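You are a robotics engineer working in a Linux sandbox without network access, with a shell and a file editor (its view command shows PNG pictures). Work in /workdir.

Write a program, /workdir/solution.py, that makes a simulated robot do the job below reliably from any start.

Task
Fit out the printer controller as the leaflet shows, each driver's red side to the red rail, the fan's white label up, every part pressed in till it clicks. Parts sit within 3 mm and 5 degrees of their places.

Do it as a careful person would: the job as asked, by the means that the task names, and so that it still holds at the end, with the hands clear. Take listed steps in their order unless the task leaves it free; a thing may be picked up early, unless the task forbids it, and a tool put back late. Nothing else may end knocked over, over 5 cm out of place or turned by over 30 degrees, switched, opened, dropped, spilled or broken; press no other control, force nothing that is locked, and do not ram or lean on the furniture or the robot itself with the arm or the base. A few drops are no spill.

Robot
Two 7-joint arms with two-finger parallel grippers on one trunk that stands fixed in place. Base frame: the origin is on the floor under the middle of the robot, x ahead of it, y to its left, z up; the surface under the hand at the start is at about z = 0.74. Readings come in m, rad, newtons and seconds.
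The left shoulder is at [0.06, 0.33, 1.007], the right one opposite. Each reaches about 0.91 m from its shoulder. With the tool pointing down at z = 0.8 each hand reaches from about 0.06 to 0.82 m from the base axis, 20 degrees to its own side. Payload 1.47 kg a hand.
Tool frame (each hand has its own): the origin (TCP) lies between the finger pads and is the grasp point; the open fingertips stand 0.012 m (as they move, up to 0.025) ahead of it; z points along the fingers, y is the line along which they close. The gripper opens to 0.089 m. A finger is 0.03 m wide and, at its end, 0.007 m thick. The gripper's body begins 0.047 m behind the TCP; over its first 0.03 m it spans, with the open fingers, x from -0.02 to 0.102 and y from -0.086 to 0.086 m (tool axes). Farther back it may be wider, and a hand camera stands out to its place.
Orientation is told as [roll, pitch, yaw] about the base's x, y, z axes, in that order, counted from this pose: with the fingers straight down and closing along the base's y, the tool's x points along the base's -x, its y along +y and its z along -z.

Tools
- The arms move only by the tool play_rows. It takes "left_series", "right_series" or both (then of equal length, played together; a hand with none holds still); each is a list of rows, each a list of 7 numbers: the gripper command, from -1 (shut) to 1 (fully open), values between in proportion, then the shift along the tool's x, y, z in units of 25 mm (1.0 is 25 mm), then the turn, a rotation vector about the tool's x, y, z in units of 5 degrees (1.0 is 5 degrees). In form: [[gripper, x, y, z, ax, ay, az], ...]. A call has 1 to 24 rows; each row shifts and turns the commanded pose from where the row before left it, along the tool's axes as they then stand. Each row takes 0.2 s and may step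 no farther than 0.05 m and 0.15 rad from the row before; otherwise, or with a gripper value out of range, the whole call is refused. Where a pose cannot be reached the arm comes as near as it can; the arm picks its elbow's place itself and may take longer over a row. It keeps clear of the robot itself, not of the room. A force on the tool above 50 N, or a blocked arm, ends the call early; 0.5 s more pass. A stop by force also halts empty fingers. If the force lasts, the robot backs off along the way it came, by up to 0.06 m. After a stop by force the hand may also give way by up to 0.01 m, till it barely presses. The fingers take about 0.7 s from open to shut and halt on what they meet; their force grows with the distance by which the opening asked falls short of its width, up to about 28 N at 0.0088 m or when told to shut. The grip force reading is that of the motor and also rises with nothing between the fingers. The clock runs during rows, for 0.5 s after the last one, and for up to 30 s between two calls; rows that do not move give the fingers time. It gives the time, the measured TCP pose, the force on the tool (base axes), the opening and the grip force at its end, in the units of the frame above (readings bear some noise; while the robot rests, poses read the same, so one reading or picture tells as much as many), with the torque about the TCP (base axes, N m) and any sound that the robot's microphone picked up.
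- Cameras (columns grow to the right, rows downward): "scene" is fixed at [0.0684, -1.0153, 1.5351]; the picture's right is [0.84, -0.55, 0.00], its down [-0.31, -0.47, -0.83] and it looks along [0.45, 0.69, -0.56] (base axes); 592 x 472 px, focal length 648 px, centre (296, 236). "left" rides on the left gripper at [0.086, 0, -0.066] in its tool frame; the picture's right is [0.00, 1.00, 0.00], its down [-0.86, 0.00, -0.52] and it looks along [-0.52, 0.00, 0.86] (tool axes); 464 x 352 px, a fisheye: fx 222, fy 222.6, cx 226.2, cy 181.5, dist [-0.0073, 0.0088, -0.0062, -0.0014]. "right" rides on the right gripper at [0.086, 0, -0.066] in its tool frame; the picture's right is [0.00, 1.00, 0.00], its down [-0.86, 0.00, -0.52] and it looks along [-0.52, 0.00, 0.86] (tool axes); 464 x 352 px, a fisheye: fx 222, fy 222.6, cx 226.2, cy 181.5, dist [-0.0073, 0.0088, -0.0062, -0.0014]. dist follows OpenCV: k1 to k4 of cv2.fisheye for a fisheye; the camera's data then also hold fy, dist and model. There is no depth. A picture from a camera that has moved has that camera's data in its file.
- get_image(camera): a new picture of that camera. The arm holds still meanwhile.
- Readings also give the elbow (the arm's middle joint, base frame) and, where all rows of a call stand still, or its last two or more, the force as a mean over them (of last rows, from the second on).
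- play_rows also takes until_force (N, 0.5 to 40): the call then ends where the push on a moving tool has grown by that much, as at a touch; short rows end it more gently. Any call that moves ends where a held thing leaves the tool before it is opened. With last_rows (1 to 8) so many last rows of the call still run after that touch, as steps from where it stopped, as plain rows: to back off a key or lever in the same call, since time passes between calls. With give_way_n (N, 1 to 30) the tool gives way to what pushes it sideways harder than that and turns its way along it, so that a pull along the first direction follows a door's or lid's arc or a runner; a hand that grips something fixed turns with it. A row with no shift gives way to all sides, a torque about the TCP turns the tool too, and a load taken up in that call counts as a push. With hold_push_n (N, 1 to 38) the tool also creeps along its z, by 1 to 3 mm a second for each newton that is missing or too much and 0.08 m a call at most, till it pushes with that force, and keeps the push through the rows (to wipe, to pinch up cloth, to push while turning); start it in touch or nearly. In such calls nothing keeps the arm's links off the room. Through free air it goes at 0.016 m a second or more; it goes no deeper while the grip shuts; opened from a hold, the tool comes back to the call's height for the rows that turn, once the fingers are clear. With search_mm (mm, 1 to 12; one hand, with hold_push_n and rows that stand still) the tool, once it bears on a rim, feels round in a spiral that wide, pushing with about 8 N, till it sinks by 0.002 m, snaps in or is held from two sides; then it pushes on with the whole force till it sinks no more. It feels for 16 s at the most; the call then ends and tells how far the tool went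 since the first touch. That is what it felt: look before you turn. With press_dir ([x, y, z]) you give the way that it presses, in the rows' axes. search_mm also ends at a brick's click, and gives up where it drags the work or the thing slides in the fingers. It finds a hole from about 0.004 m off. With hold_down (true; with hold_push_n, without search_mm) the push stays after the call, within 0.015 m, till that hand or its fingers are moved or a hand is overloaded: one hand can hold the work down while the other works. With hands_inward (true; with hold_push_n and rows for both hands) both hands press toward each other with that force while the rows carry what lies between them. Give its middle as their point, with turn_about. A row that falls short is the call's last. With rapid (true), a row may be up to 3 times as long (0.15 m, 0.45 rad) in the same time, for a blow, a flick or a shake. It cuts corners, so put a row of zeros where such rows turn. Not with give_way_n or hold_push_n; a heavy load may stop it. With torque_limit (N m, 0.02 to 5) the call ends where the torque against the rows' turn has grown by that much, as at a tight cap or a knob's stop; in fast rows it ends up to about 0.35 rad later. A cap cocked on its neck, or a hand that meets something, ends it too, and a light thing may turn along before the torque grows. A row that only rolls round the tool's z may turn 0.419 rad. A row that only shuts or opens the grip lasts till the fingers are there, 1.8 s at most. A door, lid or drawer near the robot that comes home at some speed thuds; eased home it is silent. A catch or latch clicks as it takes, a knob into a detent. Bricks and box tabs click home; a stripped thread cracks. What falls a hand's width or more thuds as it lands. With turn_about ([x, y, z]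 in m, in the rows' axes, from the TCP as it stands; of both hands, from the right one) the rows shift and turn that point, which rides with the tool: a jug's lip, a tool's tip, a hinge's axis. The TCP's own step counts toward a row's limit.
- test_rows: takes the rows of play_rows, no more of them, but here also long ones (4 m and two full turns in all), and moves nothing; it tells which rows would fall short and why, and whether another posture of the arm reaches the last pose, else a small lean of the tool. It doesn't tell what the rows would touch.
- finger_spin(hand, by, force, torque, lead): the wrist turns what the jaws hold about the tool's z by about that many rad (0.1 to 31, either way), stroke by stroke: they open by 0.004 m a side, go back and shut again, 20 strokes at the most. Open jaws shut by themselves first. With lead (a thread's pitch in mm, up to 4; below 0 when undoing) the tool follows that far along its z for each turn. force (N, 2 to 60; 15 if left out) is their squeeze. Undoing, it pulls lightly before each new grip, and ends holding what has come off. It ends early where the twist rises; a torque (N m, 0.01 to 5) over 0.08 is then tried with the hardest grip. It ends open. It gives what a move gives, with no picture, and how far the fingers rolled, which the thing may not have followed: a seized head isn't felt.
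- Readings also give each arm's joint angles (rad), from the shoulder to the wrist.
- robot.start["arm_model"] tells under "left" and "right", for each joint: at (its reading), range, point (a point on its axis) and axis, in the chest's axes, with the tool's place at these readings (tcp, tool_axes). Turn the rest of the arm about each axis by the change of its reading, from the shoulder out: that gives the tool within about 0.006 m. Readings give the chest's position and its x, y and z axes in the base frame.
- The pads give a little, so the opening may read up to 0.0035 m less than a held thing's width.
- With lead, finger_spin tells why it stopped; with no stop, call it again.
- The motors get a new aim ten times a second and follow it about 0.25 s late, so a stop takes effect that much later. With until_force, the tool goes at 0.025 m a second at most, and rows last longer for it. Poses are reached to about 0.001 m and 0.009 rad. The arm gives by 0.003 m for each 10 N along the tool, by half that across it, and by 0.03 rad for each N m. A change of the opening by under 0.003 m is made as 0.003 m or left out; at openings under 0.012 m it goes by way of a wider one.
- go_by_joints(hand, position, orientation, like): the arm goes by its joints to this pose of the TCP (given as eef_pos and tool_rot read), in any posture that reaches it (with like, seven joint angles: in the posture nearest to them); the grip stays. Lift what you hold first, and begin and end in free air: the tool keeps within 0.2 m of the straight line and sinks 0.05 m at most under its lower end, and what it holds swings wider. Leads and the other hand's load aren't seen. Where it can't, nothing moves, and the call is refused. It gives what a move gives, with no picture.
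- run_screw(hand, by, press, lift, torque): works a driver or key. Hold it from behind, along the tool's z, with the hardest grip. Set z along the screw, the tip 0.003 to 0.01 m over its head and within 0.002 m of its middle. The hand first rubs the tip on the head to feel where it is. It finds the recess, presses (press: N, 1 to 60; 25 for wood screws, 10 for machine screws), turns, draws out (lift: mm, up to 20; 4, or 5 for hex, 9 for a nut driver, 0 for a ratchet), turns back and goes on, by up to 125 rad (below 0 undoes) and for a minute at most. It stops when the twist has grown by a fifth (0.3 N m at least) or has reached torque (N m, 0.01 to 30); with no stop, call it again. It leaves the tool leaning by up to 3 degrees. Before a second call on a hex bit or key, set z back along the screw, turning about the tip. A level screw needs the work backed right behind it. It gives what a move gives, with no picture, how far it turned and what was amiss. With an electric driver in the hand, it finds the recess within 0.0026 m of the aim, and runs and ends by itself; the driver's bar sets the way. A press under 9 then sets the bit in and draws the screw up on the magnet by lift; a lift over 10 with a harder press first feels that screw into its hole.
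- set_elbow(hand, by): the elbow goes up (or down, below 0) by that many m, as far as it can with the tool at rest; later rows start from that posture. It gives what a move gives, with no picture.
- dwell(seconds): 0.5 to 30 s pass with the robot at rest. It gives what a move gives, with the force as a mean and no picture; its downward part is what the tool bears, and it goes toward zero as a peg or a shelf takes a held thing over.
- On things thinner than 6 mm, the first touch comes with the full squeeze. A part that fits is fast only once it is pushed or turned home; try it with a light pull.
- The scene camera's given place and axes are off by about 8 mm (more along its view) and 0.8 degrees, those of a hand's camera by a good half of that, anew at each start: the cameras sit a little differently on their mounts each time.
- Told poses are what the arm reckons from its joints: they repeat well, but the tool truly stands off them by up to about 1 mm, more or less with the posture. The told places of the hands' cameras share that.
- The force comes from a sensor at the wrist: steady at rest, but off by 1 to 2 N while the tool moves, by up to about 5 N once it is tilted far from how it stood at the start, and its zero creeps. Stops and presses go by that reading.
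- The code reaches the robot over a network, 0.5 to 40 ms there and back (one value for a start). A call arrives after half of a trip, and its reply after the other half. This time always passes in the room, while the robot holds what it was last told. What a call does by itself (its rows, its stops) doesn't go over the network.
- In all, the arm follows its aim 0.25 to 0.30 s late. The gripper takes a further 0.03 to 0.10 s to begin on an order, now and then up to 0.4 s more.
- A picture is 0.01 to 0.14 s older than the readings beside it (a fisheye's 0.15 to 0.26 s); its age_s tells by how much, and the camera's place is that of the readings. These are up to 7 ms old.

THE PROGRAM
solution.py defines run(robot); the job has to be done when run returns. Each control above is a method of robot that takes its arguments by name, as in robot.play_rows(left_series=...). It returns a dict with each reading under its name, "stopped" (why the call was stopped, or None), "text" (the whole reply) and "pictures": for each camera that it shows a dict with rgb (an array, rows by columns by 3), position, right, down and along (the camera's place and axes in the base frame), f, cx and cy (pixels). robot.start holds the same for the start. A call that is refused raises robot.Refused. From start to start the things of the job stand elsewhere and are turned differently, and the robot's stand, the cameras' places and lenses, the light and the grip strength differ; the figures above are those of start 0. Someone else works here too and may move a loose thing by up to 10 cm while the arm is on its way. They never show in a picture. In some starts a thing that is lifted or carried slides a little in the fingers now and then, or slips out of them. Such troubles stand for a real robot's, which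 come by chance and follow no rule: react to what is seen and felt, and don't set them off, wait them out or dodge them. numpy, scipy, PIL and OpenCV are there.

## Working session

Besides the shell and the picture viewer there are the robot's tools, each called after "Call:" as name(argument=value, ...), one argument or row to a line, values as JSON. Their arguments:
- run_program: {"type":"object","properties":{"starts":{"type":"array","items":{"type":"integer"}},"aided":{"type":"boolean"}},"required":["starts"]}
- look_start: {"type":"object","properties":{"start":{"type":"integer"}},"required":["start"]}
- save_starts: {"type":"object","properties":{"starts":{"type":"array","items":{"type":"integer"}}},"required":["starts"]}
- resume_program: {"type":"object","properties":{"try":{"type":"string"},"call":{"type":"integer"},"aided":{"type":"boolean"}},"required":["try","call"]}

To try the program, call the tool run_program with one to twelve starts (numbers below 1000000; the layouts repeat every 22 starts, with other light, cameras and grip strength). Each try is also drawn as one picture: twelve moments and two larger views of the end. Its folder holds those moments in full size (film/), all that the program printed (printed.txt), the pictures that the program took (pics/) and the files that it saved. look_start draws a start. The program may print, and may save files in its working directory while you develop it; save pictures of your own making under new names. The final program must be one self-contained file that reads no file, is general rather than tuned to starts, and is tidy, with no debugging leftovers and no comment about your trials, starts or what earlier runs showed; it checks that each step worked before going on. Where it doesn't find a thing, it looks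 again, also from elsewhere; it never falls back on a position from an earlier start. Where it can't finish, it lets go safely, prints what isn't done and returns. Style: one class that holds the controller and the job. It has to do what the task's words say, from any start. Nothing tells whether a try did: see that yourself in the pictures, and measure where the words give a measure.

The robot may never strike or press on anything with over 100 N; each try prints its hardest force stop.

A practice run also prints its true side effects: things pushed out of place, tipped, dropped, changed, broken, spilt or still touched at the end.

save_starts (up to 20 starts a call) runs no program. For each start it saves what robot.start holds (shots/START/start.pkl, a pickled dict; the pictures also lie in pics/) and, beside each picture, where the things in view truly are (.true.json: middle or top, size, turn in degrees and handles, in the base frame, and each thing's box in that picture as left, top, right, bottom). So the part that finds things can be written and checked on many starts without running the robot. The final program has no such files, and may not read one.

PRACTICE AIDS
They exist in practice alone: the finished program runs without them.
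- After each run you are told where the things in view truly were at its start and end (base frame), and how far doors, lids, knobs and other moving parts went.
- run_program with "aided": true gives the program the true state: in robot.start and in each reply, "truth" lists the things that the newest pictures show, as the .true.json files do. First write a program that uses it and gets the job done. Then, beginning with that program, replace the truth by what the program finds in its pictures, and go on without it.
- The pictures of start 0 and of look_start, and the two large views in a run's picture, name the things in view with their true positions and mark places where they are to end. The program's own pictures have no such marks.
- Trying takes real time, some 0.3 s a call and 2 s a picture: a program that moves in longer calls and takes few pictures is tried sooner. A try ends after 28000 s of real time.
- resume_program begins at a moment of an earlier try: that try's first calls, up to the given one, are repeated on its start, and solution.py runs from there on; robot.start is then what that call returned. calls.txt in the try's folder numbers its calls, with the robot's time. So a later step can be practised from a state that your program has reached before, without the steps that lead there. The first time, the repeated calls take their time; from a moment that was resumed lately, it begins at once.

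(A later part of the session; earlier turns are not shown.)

Call:
run_program(
  starts=[137,136],
  aided=true,
)

```text
start 137: the program ran to its end; ended at 1335 s after 856 calls; force stops 0; side effects: none; picture: runs/014_start137/film.png
truly, at the start (base frame, m): controller case middle [0.549, -0.04, 0.762], turned -90.0 degrees; driver module middle [0.688, -0.232, 0.76], turned -59.0 degrees; driver module middle [0.448, 0.074, 0.748], turned 52.0 degrees; driver module middle [0.695, -0.27, 0.76], turned 18.0 degrees; driver module middle [0.427, -0.147, 0.748], turned -161.0 degrees; driver module middle [0.544, -0.344, 0.76], turned -15.0 degrees; terminal plug middle [0.598, -0.17, 0.758], turned 44.0 degrees; terminal plug middle [0.597, -0.307, 0.758], turned 3.0 degrees; terminal plug middle [0.705, -0.17, 0.758], turned -166.0 degrees; flat fuse middle [0.428, 0.007, 0.743], turned -20.0 degrees; flat fuse middle [0.406, -0.03, 0.743], turned 176.0 degrees; wifi module middle [0.504, 0.195, 0.767], turned -90.0 degrees; controller lid middle [0.643, 0.157, 0.774], turned 28.0 degrees; lid fan middle [0.684, -0.103, 0.762], turned -19.0 degrees; controller kit board middle [0.609, -0.04, 0.75], turned -90.0 degrees
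truly, at the end (base frame, m): controller case middle [0.549, -0.04, 0.762], turned -90.0 degrees; controller lid middle [0.549, -0.04, 0.788], turned -90.0 degrees; lid fan middle [0.549, -0.04, 0.809], turned 0.0 degrees; microfibre cloth middle [0.608, -0.513, 0.76], its own corners [[0.596, -0.498, 0.741], [0.553, -0.582, 0.741], [0.68, -0.527, 0.741], [0.673, -0.41, 0.741]], 22% lying open
t1 17531:t0
[790/109]  plan lid left w47 [28  0  0]>[-90   0] t0 gap35.3 SEAT c1.4
[797/110]   track lid@[644 157 773] t0 s1.9 TRUE[ 0.5 -0.3 -0.6] t0 moved [ 0.5 -0.   0.1] [-0.3  0.4 -0.2] s1.7 a12851
[797/110]  plan lid left w47 [27  1  0]>[-90   0] t0 gap35.2 SEAT c0.7
[801/110]   lower [ 0.2 -0.8  0.2] [ 0.2 -0.   0.1] F [-0.2 -0.7 -0.4]  w56.0
[802/110]   gripped 46.7 want 46.8
[807/111]   slide [-0.3 -0.  -0.6 -0.  -0.7  0. ] TRUE[ 0.  -0.6 -0.3] t1
[807/111]   track case@[549 -40 762] t0 s1.8 TRUE[ 0.2 -0.4 -0.5] t0 moved [0. 0. 0.] [-0.  0. -0.] s0.0 a1
[810/111]   lower [-0.3  0.1  1.7] [ 0.1 -0.3  0. ] F [-0.2 -0.3  0.3] stop w46.7
[811/111]   press 10 [-0.3 -0.8  0.9] [ 0.7 -0.9 -0. ] F [-1.1 -0.1  7.4] 
[812/111]   press 18 [-0.3 -0.9  0.8] [ 0.7 -0.9 -0. ] F [-0.8  0.  15.6] 
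[813/111]   press 27 [-0.5 -0.5 -0.2] [ 0.8 -0.8  0. ] F [-2.3  1.2 24.9] CLICK
[817/112]   track case@[549 -40 762] t0 s1.8 TRUE[ 0.2 -0.4 -0.5] t0 moved [0. 0. 0.] [-0.  0. -0.] s-1.8 a2592
[817/112]   confirm lid@[550 -40 788] t0 s1.9 TRUE[ 0.6 -0.3 -0.3] t0 s2.0
[817/112] FITTED lid (0, 0)
[825/114] inspect fan -> fan@[ 684 -103  763] t0 s1.9 TRUE[ 0.3 -0.3  1. ] t0 | 3142:t0 o3068:t0 2807:t179 o2748:t178 o2611:t8 2330:t0 o2226:t0 2001:t179
[825/114]  plan fan right w40 [-109    0    0]>[-90   0] t0 gap16.0 SEAT c1.5
[833/115]   track fan@[ 684 -103  763] t0 s1.9 TRUE[-0.   0.1  1.2] t0 moved [-0.3  0.5  0.2] [ 0.  -0.   0.1] s2.3 a1640
[833/115]  plan fan right w40 [-109    0    0]>[-90   0] t0 gap16.2 SEAT c0.8
[837/115]   lower [ 0.7  1.  -0. ] [-0.1 -0.3  0. ] F [ 1.2 -0.5  0.2]  w48.6
[838/115]   gripped 40.0 want 40.0
[843/116]   slide [-0.2 -0.   0.7  0.   0.3 -0. ] TRUE[-0.4  0.3  0. ] t1
[843/116]   track lid@[549 -41 787] t0 s1.9 TRUE[ 0.1 -0.9 -0.5] t0 moved [-0.5 -0.6 -0.3] [-0.  -0.4 -0. ] s2.4 a9471
[846/116]   lower [-0.1  0.3  2.2] [-0.2 -0.1 -0. ] F [ 1.2 -0.2  0.8] stop w40.0
[847/116]   press 10 [0.1 0.8 1.9] [ 0.  -0.5 -0. ] F [ 0.3 -1.1  9.2] 
[848/116]   press 18 [-0.2  0.5  1.9] [ 0.3 -0.9  0.1] F [ 1.6  0.  14.3] 
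[849/116]   press 27 [-0.1  0.5  1.8] [ 0.4 -0.8  0. ] F [ 1.  -0.8 24.8] 
[850/116]   press 33 [-0.4  0.2  0.7] [ 0.6 -0.9  0.1] F [-0.6 -0.8 32. ] CLICK
[854/117]   track lid@[549 -40 788] t0 s1.9 TRUE[ 0.2 -0.5 -0.5] t0 moved [0.1 0.4 0. ] [ 0.2 -0.3  0.1] s2.2 a12441
[854/117]   confirm fan@[549 -40 809] t0 s1.9 TRUE[ 0.2 -0.5  0.5] t0 s1.0
[854/117] FITTED fan (0, 0)
All parts are fitted.
calls 856 pics 117 cpu 157 clock 1334.8

start 136: the program ran to its end; ended at 2095 s after 1371 calls; force stops 0; side effects: none; picture: runs/014_start136/film.png
truly, at the start (base frame, m): controller case middle [0.599, 0.01, 0.762], turned -90.0 degrees; driver module middle [0.766, -0.196, 0.76], turned 149.0 degrees; driver module middle [0.494, -0.151, 0.748], turned -73.0 degrees; driver module middle [0.698, -0.311, 0.76], turned -8.0 degrees; driver module middle [0.478, 0.097, 0.748], turned 63.0 degrees; driver module middle [0.616, -0.296, 0.76], turned 180.0 degrees; terminal plug middle [0.722, -0.204, 0.758], turned 109.0 degrees; terminal plug middle [0.818, -0.127, 0.75], turned 1.0 degrees; terminal plug middle [0.723, -0.171, 0.758], turned -4.0 degrees; flat fuse middle [0.5, 0.073, 0.743], turned -69.0 degrees; flat fuse middle [0.505, 0.281, 0.743], turned -170.0 degrees; wifi module middle [0.554, 0.245, 0.767], turned -90.0 degrees; controller lid middle [0.705, 0.261, 0.774], turned -161.0 degrees; lid fan middle [0.722, 0.073, 0.762], turned 75.0 degrees; controller kit board middle [0.659, 0.01, 0.75], turned -90.0 degrees; microfibre cloth middle [0.658, -0.463, 0.76], its own corners [[0.646, -0.448, 0.741], [0.603, -0.533, 0.741], [0.73, -0.477, 0.741], [0.723, -0.36, 0.741]], 22% lying open
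truly, at the end (base frame, m): controller case middle [0.6, 0.009, 0.762], turned -90.0 degrees; controller lid middle [0.6, 0.009, 0.788], turned -90.0 degrees; lid fan middle [0.6, 0.009, 0.809], turned 90.0 degrees
E[ 0.9 -1.  -1.8] t0 | 35081:t0 22755:t2 20621:t1 19165:t0
[1312/197]  plan lid left w47 [-160   -1    0]>[-89   0] t0 gap33.8 SEAT c1.3
[1316/198]   track lid@[706 260 773] t0 s2.2 TRUE[ 0.6 -0.6 -1.1] t0 moved [-0.3  0.3  0.7] [ 0.4 -0.9 -0.1] s2.3 a12691
[1316/198]  plan lid left w47 [-160    0    0]>[-89   0] t0 gap34.7 SEAT c0.8
[1320/198]   lower [-0.1  0.1  0.1] [-0.3 -0.3  0.2] F [ 0.1 -0.3 -0.4]  w55.9
[1321/198]   gripped 46.6 want 46.8
[1326/199]   slide [ 0.1 -0.1 -0.4  0.1  0.2 -0.1] TRUE[ 0.1 -0.6 -0.9] t1
[1326/199]   track case@[600   9 761] t0 s2.0 TRUE[-0.4  0.  -0.8] t0 moved [0. 0. 0.] [0. 0. 0.] s0.0 a16
[1329/199]   lower [ 0.2 -0.3  0.8] [-0.1 -0.7 -0.2] F [ 0.1 -0.4  2.3]  w46.6
[1330/199]   press 10 [ 0.4 -0.4  0.6] [-0.1 -0.7 -0.1] F [-0.8 -0.4  7.2] 
[1331/199]   press 18 [-0.1 -0.4 -0.5] [-0.1 -0.6 -0.2] F [-2.1  0.7 15. ] CLICK
[1335/200]   track case@[600   9 761] t0 s2.0 TRUE[-0.4  0.  -0.8] t0 moved [0. 0. 0.] [0. 0. 0.] s-1.7 a2633
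[1335/200]   confirm lid@[600   9 787] t0 s2.2 TRUE[-0.3 -0.  -0.6] t0 s2.0
[1335/200] FITTED lid (0, 0)
[1342/202] inspect fan -> fan@[722  72 762] t0 s1.9 TRUE[ 0.3 -1.1 -0.1] t0 | 3233:t0 o3217:t0 o3145:t2 2618:t179 2538:t0 o2498:t175 o2452:t2 2006:t179
[1342/202]  plan fan left w40 [-105    0    0]>[-89   0] t0 gap14.9 SEAT c2.1
[1347/203]   track fan@[722  72 762] t0 s1.9 TRUE[ 0.3 -1.2 -0.1] t0 moved [-0.  -0.1  0. ] [-0. -0. -0.] s2.3 a1648
[1347/203]  plan fan left w40 [-105    0    0]>[-89   0] t0 gap14.9 SEAT c1.6
[1351/203]   lower [-0.   0.2  0.2] [-0.1  0.  -0. ] F [ 0.2 -0.1 -0.5]  w49.2
[1352/203]   gripped 40.0 want 40.0
[1357/204]   slide [-0.  -0.1 -0.3 -0.   0.5 -0. ] TRUE[ 0.8 -0.6 -0.4] t0
[1357/204]   track lid@[600   9 787] t0 s2.2 TRUE[ 0.2 -0.1 -1. ] t0 moved [ 0.5 -0.1 -0.4] [ 0.  -0.2 -0.1] s2.5 a9607
[1360/204]   lower [ 0.4 -0.4  9.4] [-0.3  0.3  0.1] F [ 0.  -0.2 -0.9] stop w40.0
[1361/204]   press 10 [-0.1 -0.5  1.1] [-0.1 -0.3  0. ] F [-1.5  0.1  8.7] 
[1362/204]   press 18 [-0.3 -0.4  1.1] [-0.3 -0.5  0. ] F [-2.1  1.  17.1] 
[1363/204]   press 27 [-0.4 -0.4  0.9] [-0.3 -0.7 -0.2] F [-1.9  0.6 26.1] 
[1364/204]   press 33 [-0.6 -0.1 -0.5] [-0.6 -1.3 -0.1] F [ 0.3 -1.  30.6] CLICK
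[1368/205]   track lid@[600   9 787] t0 s2.2 TRUE[ 0.2 -0.4 -1. ] t0 moved [ 0.  -0.3 -0. ] [-0.  -0.1  0.1] s2.1 a12409
[1368/205]   confirm fan@[600   9 809] t0 s1.9 TRUE[ 0.2 -0.5 -0. ] t0 s1.0
[1368/205] FITTED fan (0, 0)
All parts are fitted.
calls 1371 pics 205 cpu 233 clock 2095.3
```

```bash
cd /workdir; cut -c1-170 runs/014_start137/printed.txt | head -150
```

```text
[43/10] inspect wifi module -> wifi module@[504 194 767] t0 s1.1 TRUE[-0.2 -0.5  0. ] t0 | 238:t0
[43/10] survey 
     case@[549 -40 761] t0 s1.7 TRUE[ 0.3  0.  -0.5] t0 
     lid@[645 162 775] t4 s2.2 TRUE[2.  4.8 1. ] t0 
     blue driver@[449  74 748] t102 s1.2 TRUE[ 0.6  0.3 -0.3] t103 
     blue fuse@[406 -30 742] t89 s1.9 TRUE[-0.2  0.2 -0.6] t90 
     blue driver@[ 695 -271  762] t104 s1.6 TRUE[-0.3 -0.5  1.6] t103 
     blue driver@[ 688 -233  760] t102 s1.5 TRUE[-0.1 -0.8 -0.3] t103 
     yellow driver@[ 544 -344  760] t102 s1.6 TRUE[ 0.1  0.3 -0.2] t103 
     yellow driver@[ 427 -147  748] t102 s1.5 TRUE[-0.1 -0.1 -0.3] t103 
     plug@[ 705 -170  758] t90 s1.8 TRUE[-0.3 -0.3  0.3] t90 
     plug@[ 597 -307  758] t89 s1.9 TRUE[-0.2  0.1  0.4] t90 
     plug@[ 598 -170  758] t89 s1.6 TRUE[-0.   0.   0.4] t90 
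     red fuse@[428   8 742] t90 s1.8 TRUE[ 0.   0.6 -0.6] t90 
     fan@[ 684 -103  762] t0 s1.7 TRUE[-0.2 -0.1 -0.1] t0 
     wifi module@[504 194 767] t0 s1.1 TRUE[-0.2 -0.5  0. ] t0
[49/12] inspect case -> case@[549 -41 762] t0 s1.8 TRUE[-0.3 -0.7 -0.3] t0 | 30716:t0
[56/14] inspect blue driver -> blue driver@[448  74 748] t102 s1.6 TRUE[-0.   0.  -0.3] t103 | 686:t102 o681:t105 o560:t89 o553:t104 516:t102 512:t104 510:t104 o450:t70
[56/14]  plan blue driver right w21 [-128   -8    0]>[ 0 -8] t102 gap5.8 [397. 241.] c4.8
[61/15]   track blue driver@[448  73 748] t102 s1.6 TRUE[ 0.1 -0.9 -0.1] t103 moved [ 0.1 -0.9  0.2] [-0.   0.  -0.9] s2.4 a415
[61/15]  plan blue driver right w21 [-128   -8    0]>[ 0 -8] t102 gap6.0 [397. 241.] c4.3
[65/15]   lower [ 0.5 -0.5  0.3] [-0.1 -0.   0.4] F [-0.2 -0.2  0.3]  w30.1
[66/15]   gripped 20.8 want 20.7
[73/15]   lower [0.1 0.2 0.1] [-0.  -0.  -0.1] F [ 0.5 -0.4  0.3] stop w20.8
[77/16]   set down blue driver@[386 241 748] t102 s2.2 TRUE[-0.1  0.2 -0.3] t103 ok [-0.1  0.2  0. ] 907:t102
[77/16]  plan blue driver right w14 [180  58   0]>[-165  -33] t12 gap4.6 [ 388. -238.] c3.4
[80/16] REFUSED it found no way there; nothing moved
[80/16]    TRAVEL FAILED right [363.7 241.3 795.6] [180  58   0] at [398.1 240.7 887.4] [ 0 -8  0]
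[80/16]  plan blue driver right w21 [  0 -28   0]>[-120   57] t18 gap2.7 [384. 238.] c3.9
[84/17]   track blue driver@[387 241 748] t102 s1.6 TRUE[ 0.7  0.3 -0.1] t103 moved [0.8 0.2 0.2] [0.  0.  0.2] s1.2 a417
[84/17]  plan blue driver right w21 [  0 -28   0]>[-120   57] t18 gap2.0 [384. 238.] c3.4
[88/17]   lower [-0.6 -0.4  0.6] [-0.1 -0.2 -0.1] F [ 0.1 -0.4  0.3]  w30.1
[89/17]   gripped 20.8 want 20.7
[97/17]   lower [ 0.3  0.2 -0.9] [ 0.2 -0.1 -0.1] F [1.6 0.2 1.2] stop w20.8
[101/18]   set down blue driver@[384 237 751] t0 s2.0 TRUE[-0.1 -0.9  0.2] t0 ok [-2.1 -3.9  0. ] 638:t0 376:t0
[109/20] inspect blue driver -> blue driver@[ 688 -232  760] t102 s2.3 TRUE[-0.2 -0.3 -0. ] t103 | o993:t103 o989:t103 987:t102 o872:t105 o820:t104 731:t104 696:t104 659:
[109/20]  plan blue driver right w21 [-59 -12   0]>[180 -12] t102 gap6.1 [ 397. -239.] c4.9
[114/21]   track blue driver@[ 688 -233  760] t102 s2.3 TRUE[-0.  -0.7  0.4] t103 moved [ 0.1 -0.4  0.4] [ 0.   0.  -0.1] s2.0 a404
[114/21]   track blue driver@[ 693 -268  762] t104 s1.6 TRUE[-2.   1.8  1.6] t103 moved [-1.7  2.3 -0. ] [-0.  -0.  -0.4] s0.7 a366
[114/21]  plan blue driver right w21 [-59 -12   0]>[180 -12] t102 gap5.9 [ 397. -239.] c4.4
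[118/21]   lower [ 0.4  0.3 -0.4] [ 0.  -0.3  0.2] F [ 0.3 -0.1  0.3]  w30.1
[119/21]   gripped 20.8 want 20.7
[126/21]   lower [0.1 0.3 0.7] [ 0.2 -0.  -0. ] F [ 0.1  0.  -0.2] stop w20.8
[130/22]   set down blue driver@[ 386 -239  748] t102 s2.1 TRUE[-1.2  0.5 -0.3] t103 ok [-0.2  0.5  0. ] 844:t102 573:t102 571:t104 515:t104
[130/22]  plan blue driver left w14 [-179   58    0]>[  0 -33] t12 gap4.5 [ 384. -239.] c3.7
[135/22] REFUSED it found no way there; nothing moved
[135/22]    TRAVEL FAILED left [ 363.6 -238.8  795.6] [-179   58    0] at [570.6 290.7 969.6] [165  -1 -34]
[135/22]  plan blue driver left w21 [  1 -28   0]>[120  57] t17 gap2.7 [ 384. -236.] c3.9
[139/23]   TRACK LOST blue driver@[ 386 -239  748] t102 s2.3 TRUE[-1.2  0.5 -0.3] t103 s0.9 a419
[150/25] inspect blue driver -> blue driver@[ 694 -270  760] t102 s1.9 TRUE[-0.5 -0.4 -0.1] t103 | o797:t103 794:t102 o790:t104 o653:t104 588:t104 574:t104 o550:t82 486:t
[150/25]  plan blue driver right w14 [-162   12    0]>[-60  12] t102 gap4.6 [ 376. -338.] c4.9
[155/26]   track blue driver@[ 694 -270  760] t102 s1.9 TRUE[-0.6 -0.5  0. ] t103 moved [-0.1 -0.1  0.2] [-0.  0.  0.] s2.4 a409
[155/26]  plan blue driver right w14 [-162   12    0]>[-60  12] t102 gap4.8 [ 376. -338.] c4.4
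[159/26]   lower [-0.   0.7 -0.1] [-0.   0.1  0.1] F [0.5 0.  0.2]  w30.1
[160/26]   gripped 14.1 want 13.9
[167/26]   lower [-0.2 -0.2  0.4] [-0.2 -0.2 -0.2] F [ 0.5 -0.1  0.2] stop w14.1
[171/27]   set down blue driver@[ 371 -329  748] t102 s2.0 TRUE[ 0.  -0.3 -0.3] t103 ok [ 0.  -0.3  0. ] 823:t102 572:t102 478:t104 461:t102
[171/27]  plan blue driver left w14 [121  58   0]>[180 -33] t12 gap4.5 [388. 331.] c3.7
[178/28]   track blue driver@[ 371 -329  748] t102 s1.9 TRUE[ 0.1  0.4 -0.3] t103 moved [0.1 0.6 0. ] [-0.  -0.  -0.7] s2.7 a368
[178/28]  plan blue driver left w14 [120  58   0]>[180 -33] t12 gap4.6 [388. 331.] c3.0
[182/28]   lower [ 0.8 -0.   0.1] [-0.1 -0.1 -0. ] F [-1.9 -0.1 -0.8]  w29.4
[183/28]   gripped 14.4 want 13.9
[191/28]   lower [ 0.4 -0.4  3.3] [-0.   0.   0.2] F [0.  0.  0.6] stop w14.4
[195/29]   set down blue driver@[388 328 751] t0 s2.5 TRUE[-1.4  0.4  0.2] t0 ok [ 1.6 -2.6  0. ] 1095:t0 893:t0 885:t0 725:t0
[195/29]  plan blue driver left w14 [-179    0    0]>[90  0] t0 gap13.2 SEAT c1.3
[200/30]   track blue driver@[388 328 751] t0 s1.9 TRUE[-0.6  0.5  0.2] t0 moved [0.8 0.1 0.1] [-0.  0.  1.] s2.3 a400
[200/30]  plan blue driver left w14 [-178    0    0]>[90  0] t0 gap13.2 SEAT c1.0
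[204/30]   lower [-0.4 -0.4  0.1] [ 0.2 -0.3  0. ] F [-0.3  0.2  0. ]  w30.1
[205/30]   gripped 14.1 want 13.9
[210/31]   slide [-0.  -0.  -0.5  0.   0.3 -0. ] TRUE[0.7 0.8 0.6] t0
[210/31]   track case@[549 -40 762] t0 s1.8 TRUE[ 0.4 -0.   0.4] t0 moved [0.7 0.7 0.7] [-0.  -0.  -0.1] s2.2 a16444
[213/31]   lower [-0.1  0.9  6.4] [-0.   0.   0.1] F [-0.4  0.4  0.7] stop w14.1
[214/31]   press 10 [-0.3  0.6  5.7] [ 0.2 -0.1 -0. ] F [-1.4  0.2  8.2] 
[215/31]   press 18 [-0.4  0.7  3.7] [-0.  -0.6 -0. ] F [-1.6  0.7 16.9] 
[216/31]   press 27 [-0.4  0.8  0.6] [-0.2 -0.6 -0. ] F [-0.3 -0.3 25.1] CLICK
[220/32]   track case@[549 -40 763] t0 s1.8 TRUE[ 0.4 -0.   0.8] t0 moved [ 0.  -0.   0.3] [-0.1 -0.  -0. ] s2.1 a17499
[220/32]   confirm blue driver@[575  12 775] t0 s1.9 TRUE[ 0.6 -0.1 -1.4] t0 s1.8
[220/32] FITTED blue driver (-52, 25)
[220/32]  plan blue driver left w14 [60  0  0]>[90  0] t0 gap14.2 SEAT c1.4
[224/33]   track blue driver@[386 239 751] t0 s1.6 TRUE[1.6 0.6 0.2] t0 moved [ 1.7  1.5 -0. ] [ 0.  -0.  -0.5] s2.2 a404
[224/33]  plan blue driver left w14 [59  0  0]>[90  0] t0 gap14.2 SEAT c0.9
[228/33]   lower [-0.  -0.6  0.1] [-0.   0.  -0.3] F [-0.1 -0.1  0.2]  w30.1
[229/33]   gripped 14.1 want 13.9
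[234/34]   slide [-0.  -0.  -0.4  0.   0.4 -0. ] TRUE[0.4 0.8 0.1] t0
[234/34]   track case@[549 -41 763] t0 s1.8 TRUE[ 0.5 -0.5  0.6] t0 moved [ 0.  -0.5 -0.1] [ 0.  0. -0.] s2.2 a15610
[237/34]   lower [0.  1.  7.4] [0. 0. 0.] F [-0.5 -0.1  0. ] stop w14.1
[238/34]   press 10 [0.1 1.3 5.9] [-0.2 -0.2  0.1] F [-2.5  1.1  9.5] 
[239/34]   press 18 [-0.4  1.5  5. ] [-0.5 -0.7  0. ] F [-1.8  0.7 16.2] 
[240/34]   press 27 [-0.8  1.7  3.2] [-0.9 -1.3  0. ] F [-0.5  0.2 24.5] 
[241/34]   press 33 [-0.8  1.6 -0.7] [-0.9 -1.3  0. ] F [-2.7  1.5 32.5] CLICK
[245/35]   track case@[549 -40 763] t0 s1.8 TRUE[0.1 0.4 0.6] t0 moved [-0.3  0.9 -0. ] [ 0.1 -0.1  0. ] s1.9 a17525
[245/35]   confirm blue driver@[574 -14 775] t0 s1.6 TRUE[ 0.2  0.3 -0.4] t0 s1.8
[245/35] FITTED blue driver (-26, 25)
[252/37] inspect blue driver -> blue driver(odd)@[ 387 -239  749] t103 s2.1 TRUE[0.4 0.3 1.1] t103 | o932:t103 o931:t103 o930:t104 867:t102 o800:t112 600:t102 545:t104 51
[252/37]  plan blue driver left w21 [ -1 -28   1]>[120  57] t17 gap2.2 [ 384. -236.] c3.8
[257/38]   TRACK LOST blue driver(odd)@[ 387 -239  749] t103 s2.1 TRUE[0.4 0.3 1.1] t103 s0.8 a415
[265/40] inspect blue driver -> blue driver@[ 387 -239  748] t102 s2.3 TRUE[-0.3 -0.1 -0.2] t103 | o998:t102 o993:t102 o988:t104 979:t102 o978:t105 689:t104 679:t102 666:
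[265/40]  plan blue driver left w21 [  0 -28   0]>[120  57] t17 gap1.9 [ 384. -236.] c3.9
[270/41]   track blue driver@[ 388 -239  748] t102 s2.3 TRUE[ 1.2 -0.2  0.2] t103 moved [ 1.5 -0.1  0.4] [ 0.  -0.  -0.2] s1.0 a414
[270/41]  plan blue driver left w21 [  0 -28   0]>[120  57] t17 gap1.6 [ 384. -236.] c3.4
[274/41]   lower [ 0.4 -0.1 -0.2] [-0.  -0.  -0.3] F [-0.1 -0.9 -0.4]  w30.1
[275/41]   gripped 20.8 want 20.7
[283/41]   lower [ 0.4 -0.  -0.4] [0.  0.3 0. ] F [-1.5  0.2  1.5]  w20.8
[287/42]   set down blue driver@[ 384 -235  751] t0 s2.5 TRUE[-0.1  0.3  0.1] t0 ok [-2.1  4.3 -0. ] 804:t0
[287/42]  plan blue driver left w14 [121   0   0]>[-90   0] t0 gap14.1 SEAT c1.4
[292/43]   track blue driver@[ 384 -234  751] t0 s2.3 TRUE[-0.1  0.5  0.2] t0 moved [-0.   0.2  0.1] [-0.  -0.  -0.3] s2.5 a409
[292/43]  plan blue driver left w14 [120   0   0]>[-90   0] t0 gap14.2 SEAT c0.9
[296/43]   lower [ 0.4 -0.4 -0.1] [ 0.2  0.1 -0.2] F [-0.1 -0.4 -0.5]  w30.1
[297/43]   gripped 14.1 want 13.9
[302/44]   slide [-0.   0.  -0.4  0.  -0.3  0. ] TRUE[ 0.9 -1.5  0.2] t0
[302/44]   track case@[549 -41 763] t0 s1.8 TRUE[ 0.4 -0.5  1. ] t0 moved [ 0.3 -0.9  0.4] [-0.   0.4 -0.1] s2.0 a12697
[305/44]   lower [ 0.2 -0.7  5.4] [-0.1  0.1  0.1] F [ 0.7 -0.9 -0.1] stop w14.1
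[306/44]   press 10 [-0.1 -0.7  4. ] [-0.1 -0.2  0.1] F [-1.3  0.3  9.3] 
[307/44]   press 18 [-0.2 -0.6  0.1] [-0.2 -0.4  0.1] F [-2.7  1.8 17.1] CLICK
[311/45]   track case@[550 -40 762] t0 s1.8 TRUE[ 0.8 -0.2  0.4] t0 moved [ 0.3  0.3 -0.6] [0.  0.1 0.1] s1.9 a14189
[311/45]   confirm blue driver@[575 -40 774] t0 s2.3 TRUE[ 0.9 -0.3 -1.9] t0 s1.5
[311/45] FITTED blue driver (0, 25)
[318/47] inspect yellow driver -> yellow driver@[ 427 -148  748] t102 s2.3 TRUE[-0.  -0.9 -0.1] t103 | 1004:t102 o992:t104 o979:t105 o943:t102 708:t102 o702:t104 657:t104
[318/47]  plan yellow driver left w14 [-163   58    0]>[-165  -33] t12 gap4.8 [388. 242.] c3.4
[323/48]   track yellow driver@[ 426 -148  748] t102 s2.3 TRUE[-0.5 -0.8  0.1] t103 moved [-0.5  0.1  0.2] [ 0.  -0.   1.2] s2.6 a367
[323/48]  plan yellow driver left w14 [-162   58    0]>[-165  -33] t12 gap3.7 [388. 242.] c2.9
[327/48]   lower [ 0.  0. -0.] [-0.2  0.1 -0. ] F [-0.2 -1.9 -0.7]  w30.1
[328/48]   gripped 14.1 want 13.9
[335/48]   lower [-0.1  0.1  1.3] [ 0. -0. -0.] F [-0.1  0.8  0.1] stop w14.1
[339/49]   set down yellow driver@[387 242 751] t0 s2.6 TRUE[-0.9 -0.2  0.2] t0 ok [1.1 0.8 0. ] 1114:t0 993:t0 890:t0 678:t0
[339/49]  plan yellow driver left w14 [-166    0    0]>[90  0] t0 gap14.2 SEAT c1.4
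[344/50]   track yellow driver@[388 242 751] t0 s2.3 TRUE[-0.  -0.   0.3] t0 moved [0.9 0.1 0.1] [-0. -0.  1.] s2.3 a402
[344/50]  plan yellow driver left w14 [-165    0    0]>[90  0] t0 gap14.3 SEAT c0.9
[348/50]   lower [ 0.7  0.2 -0.1] [0.1 0.2 0. ] F [ 0.  -0.2 -0.2]  w30.1
[349/50]   gripped 14.1 want 13.9
[354/51]   slide [-0.   0.  -0.3  0.   0.5 -0. ] TRUE[0.9 0.2 1.2] t1
[354/51]   track case@[550 -40 763] t0 s1.8 TRUE[ 0.8 -0.2  1.1] t0 moved [0.  0.  0.6] [-0.1 -0.3  0. ] s1.8 a10817
[357/51]   lower [-0.2  0.5  6.4] [ 0.5 -0.1  0.1] F [-1.1  1.9  0. ] stop w14.1
[358/51]   press 10 [-0.5  0.8  5.8] [-0.1 -0.5 -0. ] F [ 0.1 -0.2  7.3] 
[359/51]   press 18 [-0.3  0.9  3.4] [-0.2 -0.4  0.1] F [ 0.8  0.1 15.2] 
[360/51]   press 27 [-0.7  0.7  0.3] [-0.4 -0.8  0.1] F [ 0.7 -0.2 24.5] CLICK
[364/52]   track case@[550 -40 763] t0 s1.8 TRUE[0.6 0.1 0.9] t0 moved [-0.2  0.3 -0.2] [ 0.1 -0.2  0. ] s1.5 a12609
[364/52]   confirm yellow driver@[575 -66 775] t0 s2.3 TRUE[ 0.5  0.  -0.2] t0 s1.8
[364/52] FITTED yellow driver (26, 25)
[374/54] inspect yellow driver -> yellow driver@[ 544 -344  760] t102 s2.3 TRUE[-0.3  0.1 -0.1] t103 | o982:t103 970:t102 o963:t105 o824:t107 o683:t105 675:t102 663:t104 
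[374/54]  plan yellow driver right w21 [166 -13   0]>[-120  -13] t102 gap5.9 [ 381. -248.] c4.8
[379/55]   track yellow driver@[ 543 -344  760] t102 s2.3 TRUE[-0.6  0.2  0.3] t103 moved [-0.3  0.2  0.4] [ 0.   0.  -0.5] s2.3 a432
[379/55]  plan yellow driver right w21 [166 -13   0]>[-120  -13] t102 gap6.4 [ 381. -248.] c4.3
[383/55]   lower [ 0.4  0.  -0.2] [0. 0. 0.] F [ 0.7 -0.2  0.1]  w30.1
[384/55]   gripped 20.8 want 20.7
[391/55]   lower [-0.4  0.4  0.7] [-0.2  0.1 -0.2] F [ 0.5 -0.4  0.8] stop w20.8
[395/56]   set down yellow driver@[ 386 -239  748] t102 s2.4 TRUE[-0.4  0.2 -0.3] t103 ok [-0.4  0.2  0. ] 1035:t102 627:t102
[395/56]  plan yellow driver left w14 [60 58  0]>[-165  -33] t12 gap4.5 [388. 242.] c3.7
[402/57]   track yellow driver@[ 386 -238  748] t102 s2.3 TRUE[-0.3  1.2 -0.2] t103 moved [0.2 1.  0.1] [-0.   0.  -0.2] s2.9 a372
[402/57]  plan yellow driver left w14 [59 58  0]>[-165  -33] t12 gap4.6 [388. 242.] c3.0
```

View /workdir/runs/014_start137/film.png

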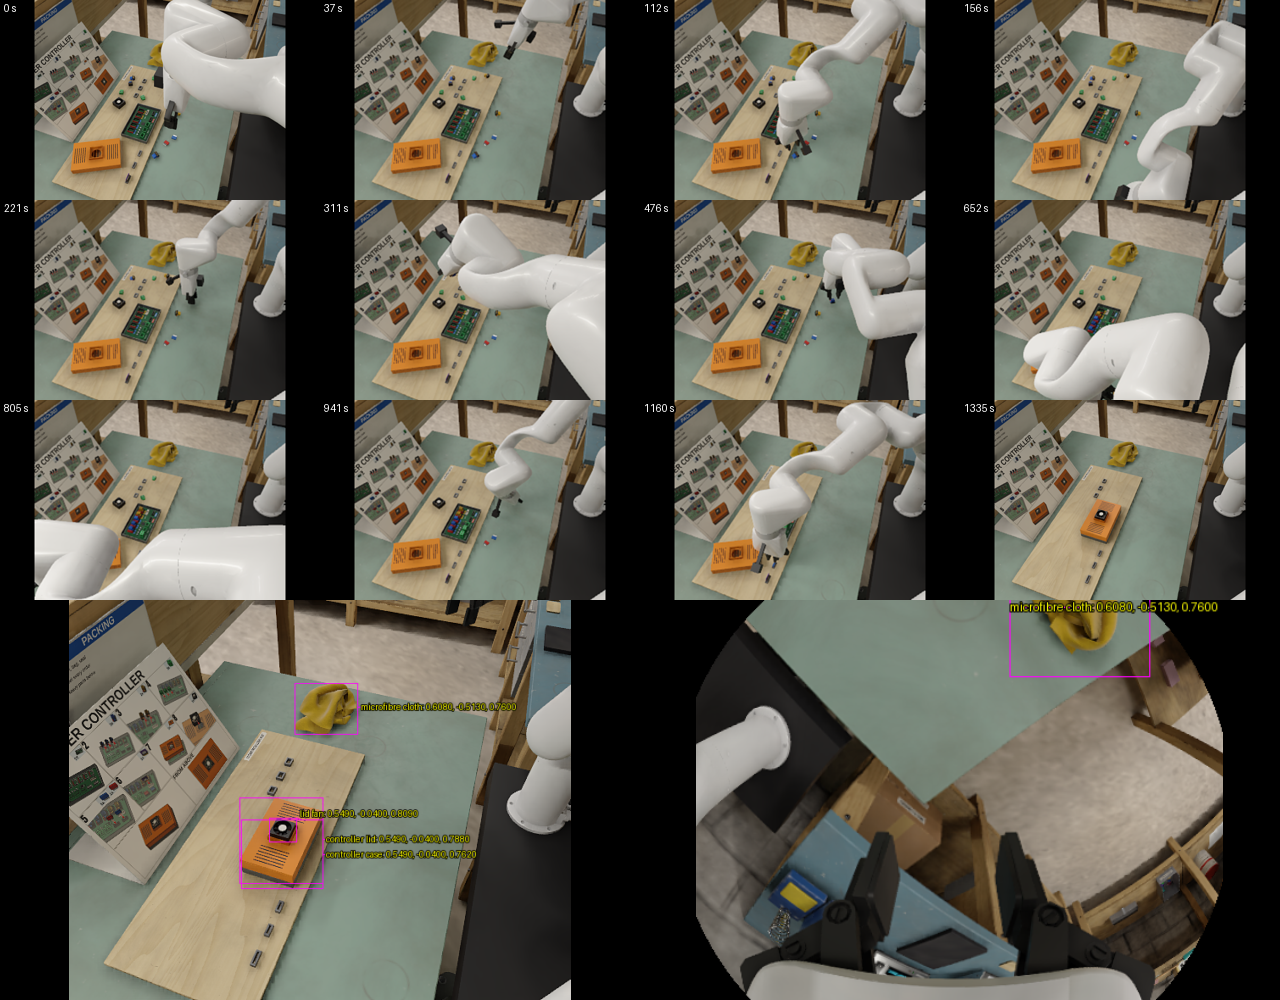

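```bash
cd /workdir; ls -l --time-style=full-iso runs/014_start137 runs/014_start136 | cut -c24-; ls -l --time-style=full-iso runs/014_start137/pics | sed -n '2,3p;$p' | cut -c24-; grep -E "FITTED|REFUSED|FAILED|LOST|STOP|HEARD|DROP|UNSURE|NONE|None|case shift" runs/014_start137/printed.txt | cut -c1-170
```

```text
t     31928 1970-01-01 00:00:00.000000000 +0000 calls.txt
t      4096 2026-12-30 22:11:41.934912529 +0000 film
t   1313644 1970-01-01 00:00:00.000000000 +0000 film.png
t 109451862 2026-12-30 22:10:48.674910282 +0000 log.pkl
t     20480 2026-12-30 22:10:42.543667217 +0000 pics
t     40409 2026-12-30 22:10:48.639595257 +0000 printed.txt
t     85649 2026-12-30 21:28:47.345414168 +0000 solution.py



t    19311 1970-01-01 00:00:00.000000000 +0000 calls.txt
t     4096 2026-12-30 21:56:46.070874743 +0000 film
t  1393218 1970-01-01 00:00:00.000000000 +0000 film.png
t 66060182 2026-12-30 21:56:10.590873246 +0000 log.pkl
t    12288 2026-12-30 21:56:07.244758685 +0000 pics
t    29274 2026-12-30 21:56:10.571480304 +0000 printed.txt
t    85649 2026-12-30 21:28:50.003230639 +0000 solution.py
t    273 1970-01-01 00:00:00.000000000 +0000 000_left.json
t 262044 1970-01-01 00:00:00.000000000 +0000 000_left.png
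t 200079 1970-01-01 00:00:00.000000000 +0000 913_right.png
[80/16] REFUSED it found no way there; nothing moved
[80/16]    TRAVEL FAILED right [363.7 241.3 795.6] [180  58   0] at [398.1 240.7 887.4] [ 0 -8  0]
[135/22] REFUSED it found no way there; nothing moved
[135/22]    TRAVEL FAILED left [ 363.6 -238.8  795.6] [-179   58    0] at [570.6 290.7 969.6] [165  -1 -34]
[139/23]   TRACK LOST blue driver@[ 386 -239  748] t102 s2.3 TRUE[-1.2  0.5 -0.3] t103 s0.9 a419
[220/32] FITTED blue driver (-52, 25)
[245/35] FITTED blue driver (-26, 25)
[257/38]   TRACK LOST blue driver(odd)@[ 387 -239  749] t103 s2.1 TRUE[0.4 0.3 1.1] t103 s0.8 a415
[311/45] FITTED blue driver (0, 25)
[364/52] FITTED yellow driver (26, 25)
[443/61] FITTED yellow driver (52, 25)
[475/65]   set down plug@[387 243 751] t179 s1.5 TRUE[ 0.9  1.4 -0.7] t0 UNSURE [0.9 2.4 0. ] 406:t179 406:t0 363:t90 344:t90
[510/70] FITTED plug (-60, -27)
[541/74]   set down None UNSURE  962:t89 o957:t90 o957:t88 o757:t79 o747:t75 677:t90 674:t179 637:t179
[573/79] FITTED plug (-33, -27)
[626/86] FITTED plug (-6, -27)
[649/89] REFUSED it found no way there; nothing moved
[649/89]    TRAVEL FAILED left [480.7  89.3 808. ] [  0 -30   0] at [421.6 -11.2 885.9] [-110   60    0]
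[689/94]   TRACK LOST fuse holder@[503 140 756] t0 s1.0  s-1.0 a222
[708/96] FITTED red fuse (24, -29)
[742/102]   TRACK LOST fuse holder@[504  89 756] t0 s1.0  s-0.2 a212
[742/102]   TRACK LOST fuse holder@[504 139 756] t0 s1.0  s-0.8 a226
[761/104] FITTED blue fuse (57, -29)
[765/105]   TRACK LOST wifi holder@[504 194 756] t0 s1.0  s-0.3 a223
[784/107] FITTED wifi module (52, -3)
[817/112] FITTED lid (0, 0)
[854/117] FITTED fan (0, 0)
```

```bash
cd /workdir; grep -E "FITTED|REFUSED|FAILED|LOST|STOP|HEARD|DROP|UNSURE|NONE|None|case shift" runs/014_start136/printed.txt | cut -c1-170
```

```text
[95/17] FITTED blue driver (-52, 25)
[204/30] FITTED blue driver (-26, 25)
[259/37] FITTED blue driver (0, 25)
[313/44] FITTED yellow driver (26, 25)
[343/48]   set down None UNSURE  o992:t103 o980:t103 967:t102 o934:t108 757:t104 o710:t114 704:t102 680:t104
[377/53] FITTED yellow driver (52, 25)
[414/57] REFUSED it found no way there; nothing moved
[414/57]    TRAVEL FAILED left [ 382.9 -244.6  797.1] [-165   50    0] at [580.4 272.7 977.3] [168  -2 -27]
[445/61] inspect plug -> None | 
[498/67]   set down None UNSURE  961:t90 769:t90 739:t90 726:t90
[530/72] FITTED plug (-60, -27)
[554/75] FITTED plug (-33, -27)
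[641/90] FITTED plug (-6, -27)
[672/94]   set down red fuse@[399 242 742] t89 s0.6 TRUE[ 1.3 -0.2 -0.6] t90 UNSURE [-1.7  0.8 -0. ] 200:t89 75:t90
[694/97]    HEARD thud
[694/97]    STOP go_by_joints stopped (right hand): the held thing left the tool; the commanded pose is now the measured one
[694/97]    TRAVEL FAILED right [531.1 140.  807.8] [  0 -30   0] at [531.3 139.4 889. ] [  0 -30   0]
[694/97] DROPPED red fuse
[784/113]   set down None UNSURE  o453:t76 o448:t88 446:t89 444:t90 o427:t96 o405:t80 391:t89 324:t89
[797/116]   TRACK LOST fuse holder@[554 139 756] t0 s1.0  s-0.5 a227
[831/118]    STOP go_by_joints stopped (left hand): the held thing left the tool; the commanded pose is now the measured one
[831/118]    TRAVEL FAILED left [401.8 241.1 803.4] [-60   2  -1] at [524.  102.8 854.6] [177   1   0]
[840/119]   set down None UNSURE  
[848/121] inspect red fuse -> None | 
[914/134]   set down None UNSURE  o722:t88 o716:t92 o715:t94 o713:t85 672:t90 620:t90 543:t89 534:t89
[927/137]   TRACK LOST fuse holder@[555 139 756] t0 s1.0  s-0.4 a228
[936/137]    STOP play_rows stopped in row 4 (left hand): the held thing left the tool; the commanded pose is now the measured one
[936/137]    TRAVEL FAILED left [570.7 -14.7 825. ] [90  0  0] at [569.9 -14.8 825.2] [90  0  0]
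[936/137] DROPPED red fuse
[980/147]  plan red fuse NONE
[1021/152]    HEARD thud
[1021/152]    STOP play_rows stopped in row 4 (right hand): the held thing left the tool; the commanded pose is now the measured one
[1021/152]    TRAVEL FAILED right [530.8 138.6 808.7] [  1 -30   0] at [531.1 138.5 811. ] [  1 -30   0]
[1021/152] DROPPED red fuse
[1080/163]    STOP play_rows stopped in row 3 (left hand): the held thing left the tool; the commanded pose is now the measured one
[1111/167]   set down None UNSURE  -47:t90
[1146/173]   TRACK LOST fuse holder@[555 139 756] t0 s1.0  s-0.5 a227
[1166/175] FITTED red fuse (24, -29)
[1240/185]   set down blue fuse@[556 190 764] t0 s0.9 TRUE[1.4 0.  0.6] t0 UNSURE [ 0.9 -0.4  0. ] 298:t0 154:t89 149:t90
[1255/188]   TRACK LOST fuse holder@[555 190 756] t0 s1.0  s-0.4 a231
[1275/190] FITTED blue fuse (57, -29)
[1287/193]   TRACK LOST wifi holder@[555 245 756] t0 s1.0  s0.2 a213
[1306/195] FITTED wifi module (52, -3)
[1335/200] FITTED lid (0, 0)
[1368/205] FITTED fan (0, 0)
```

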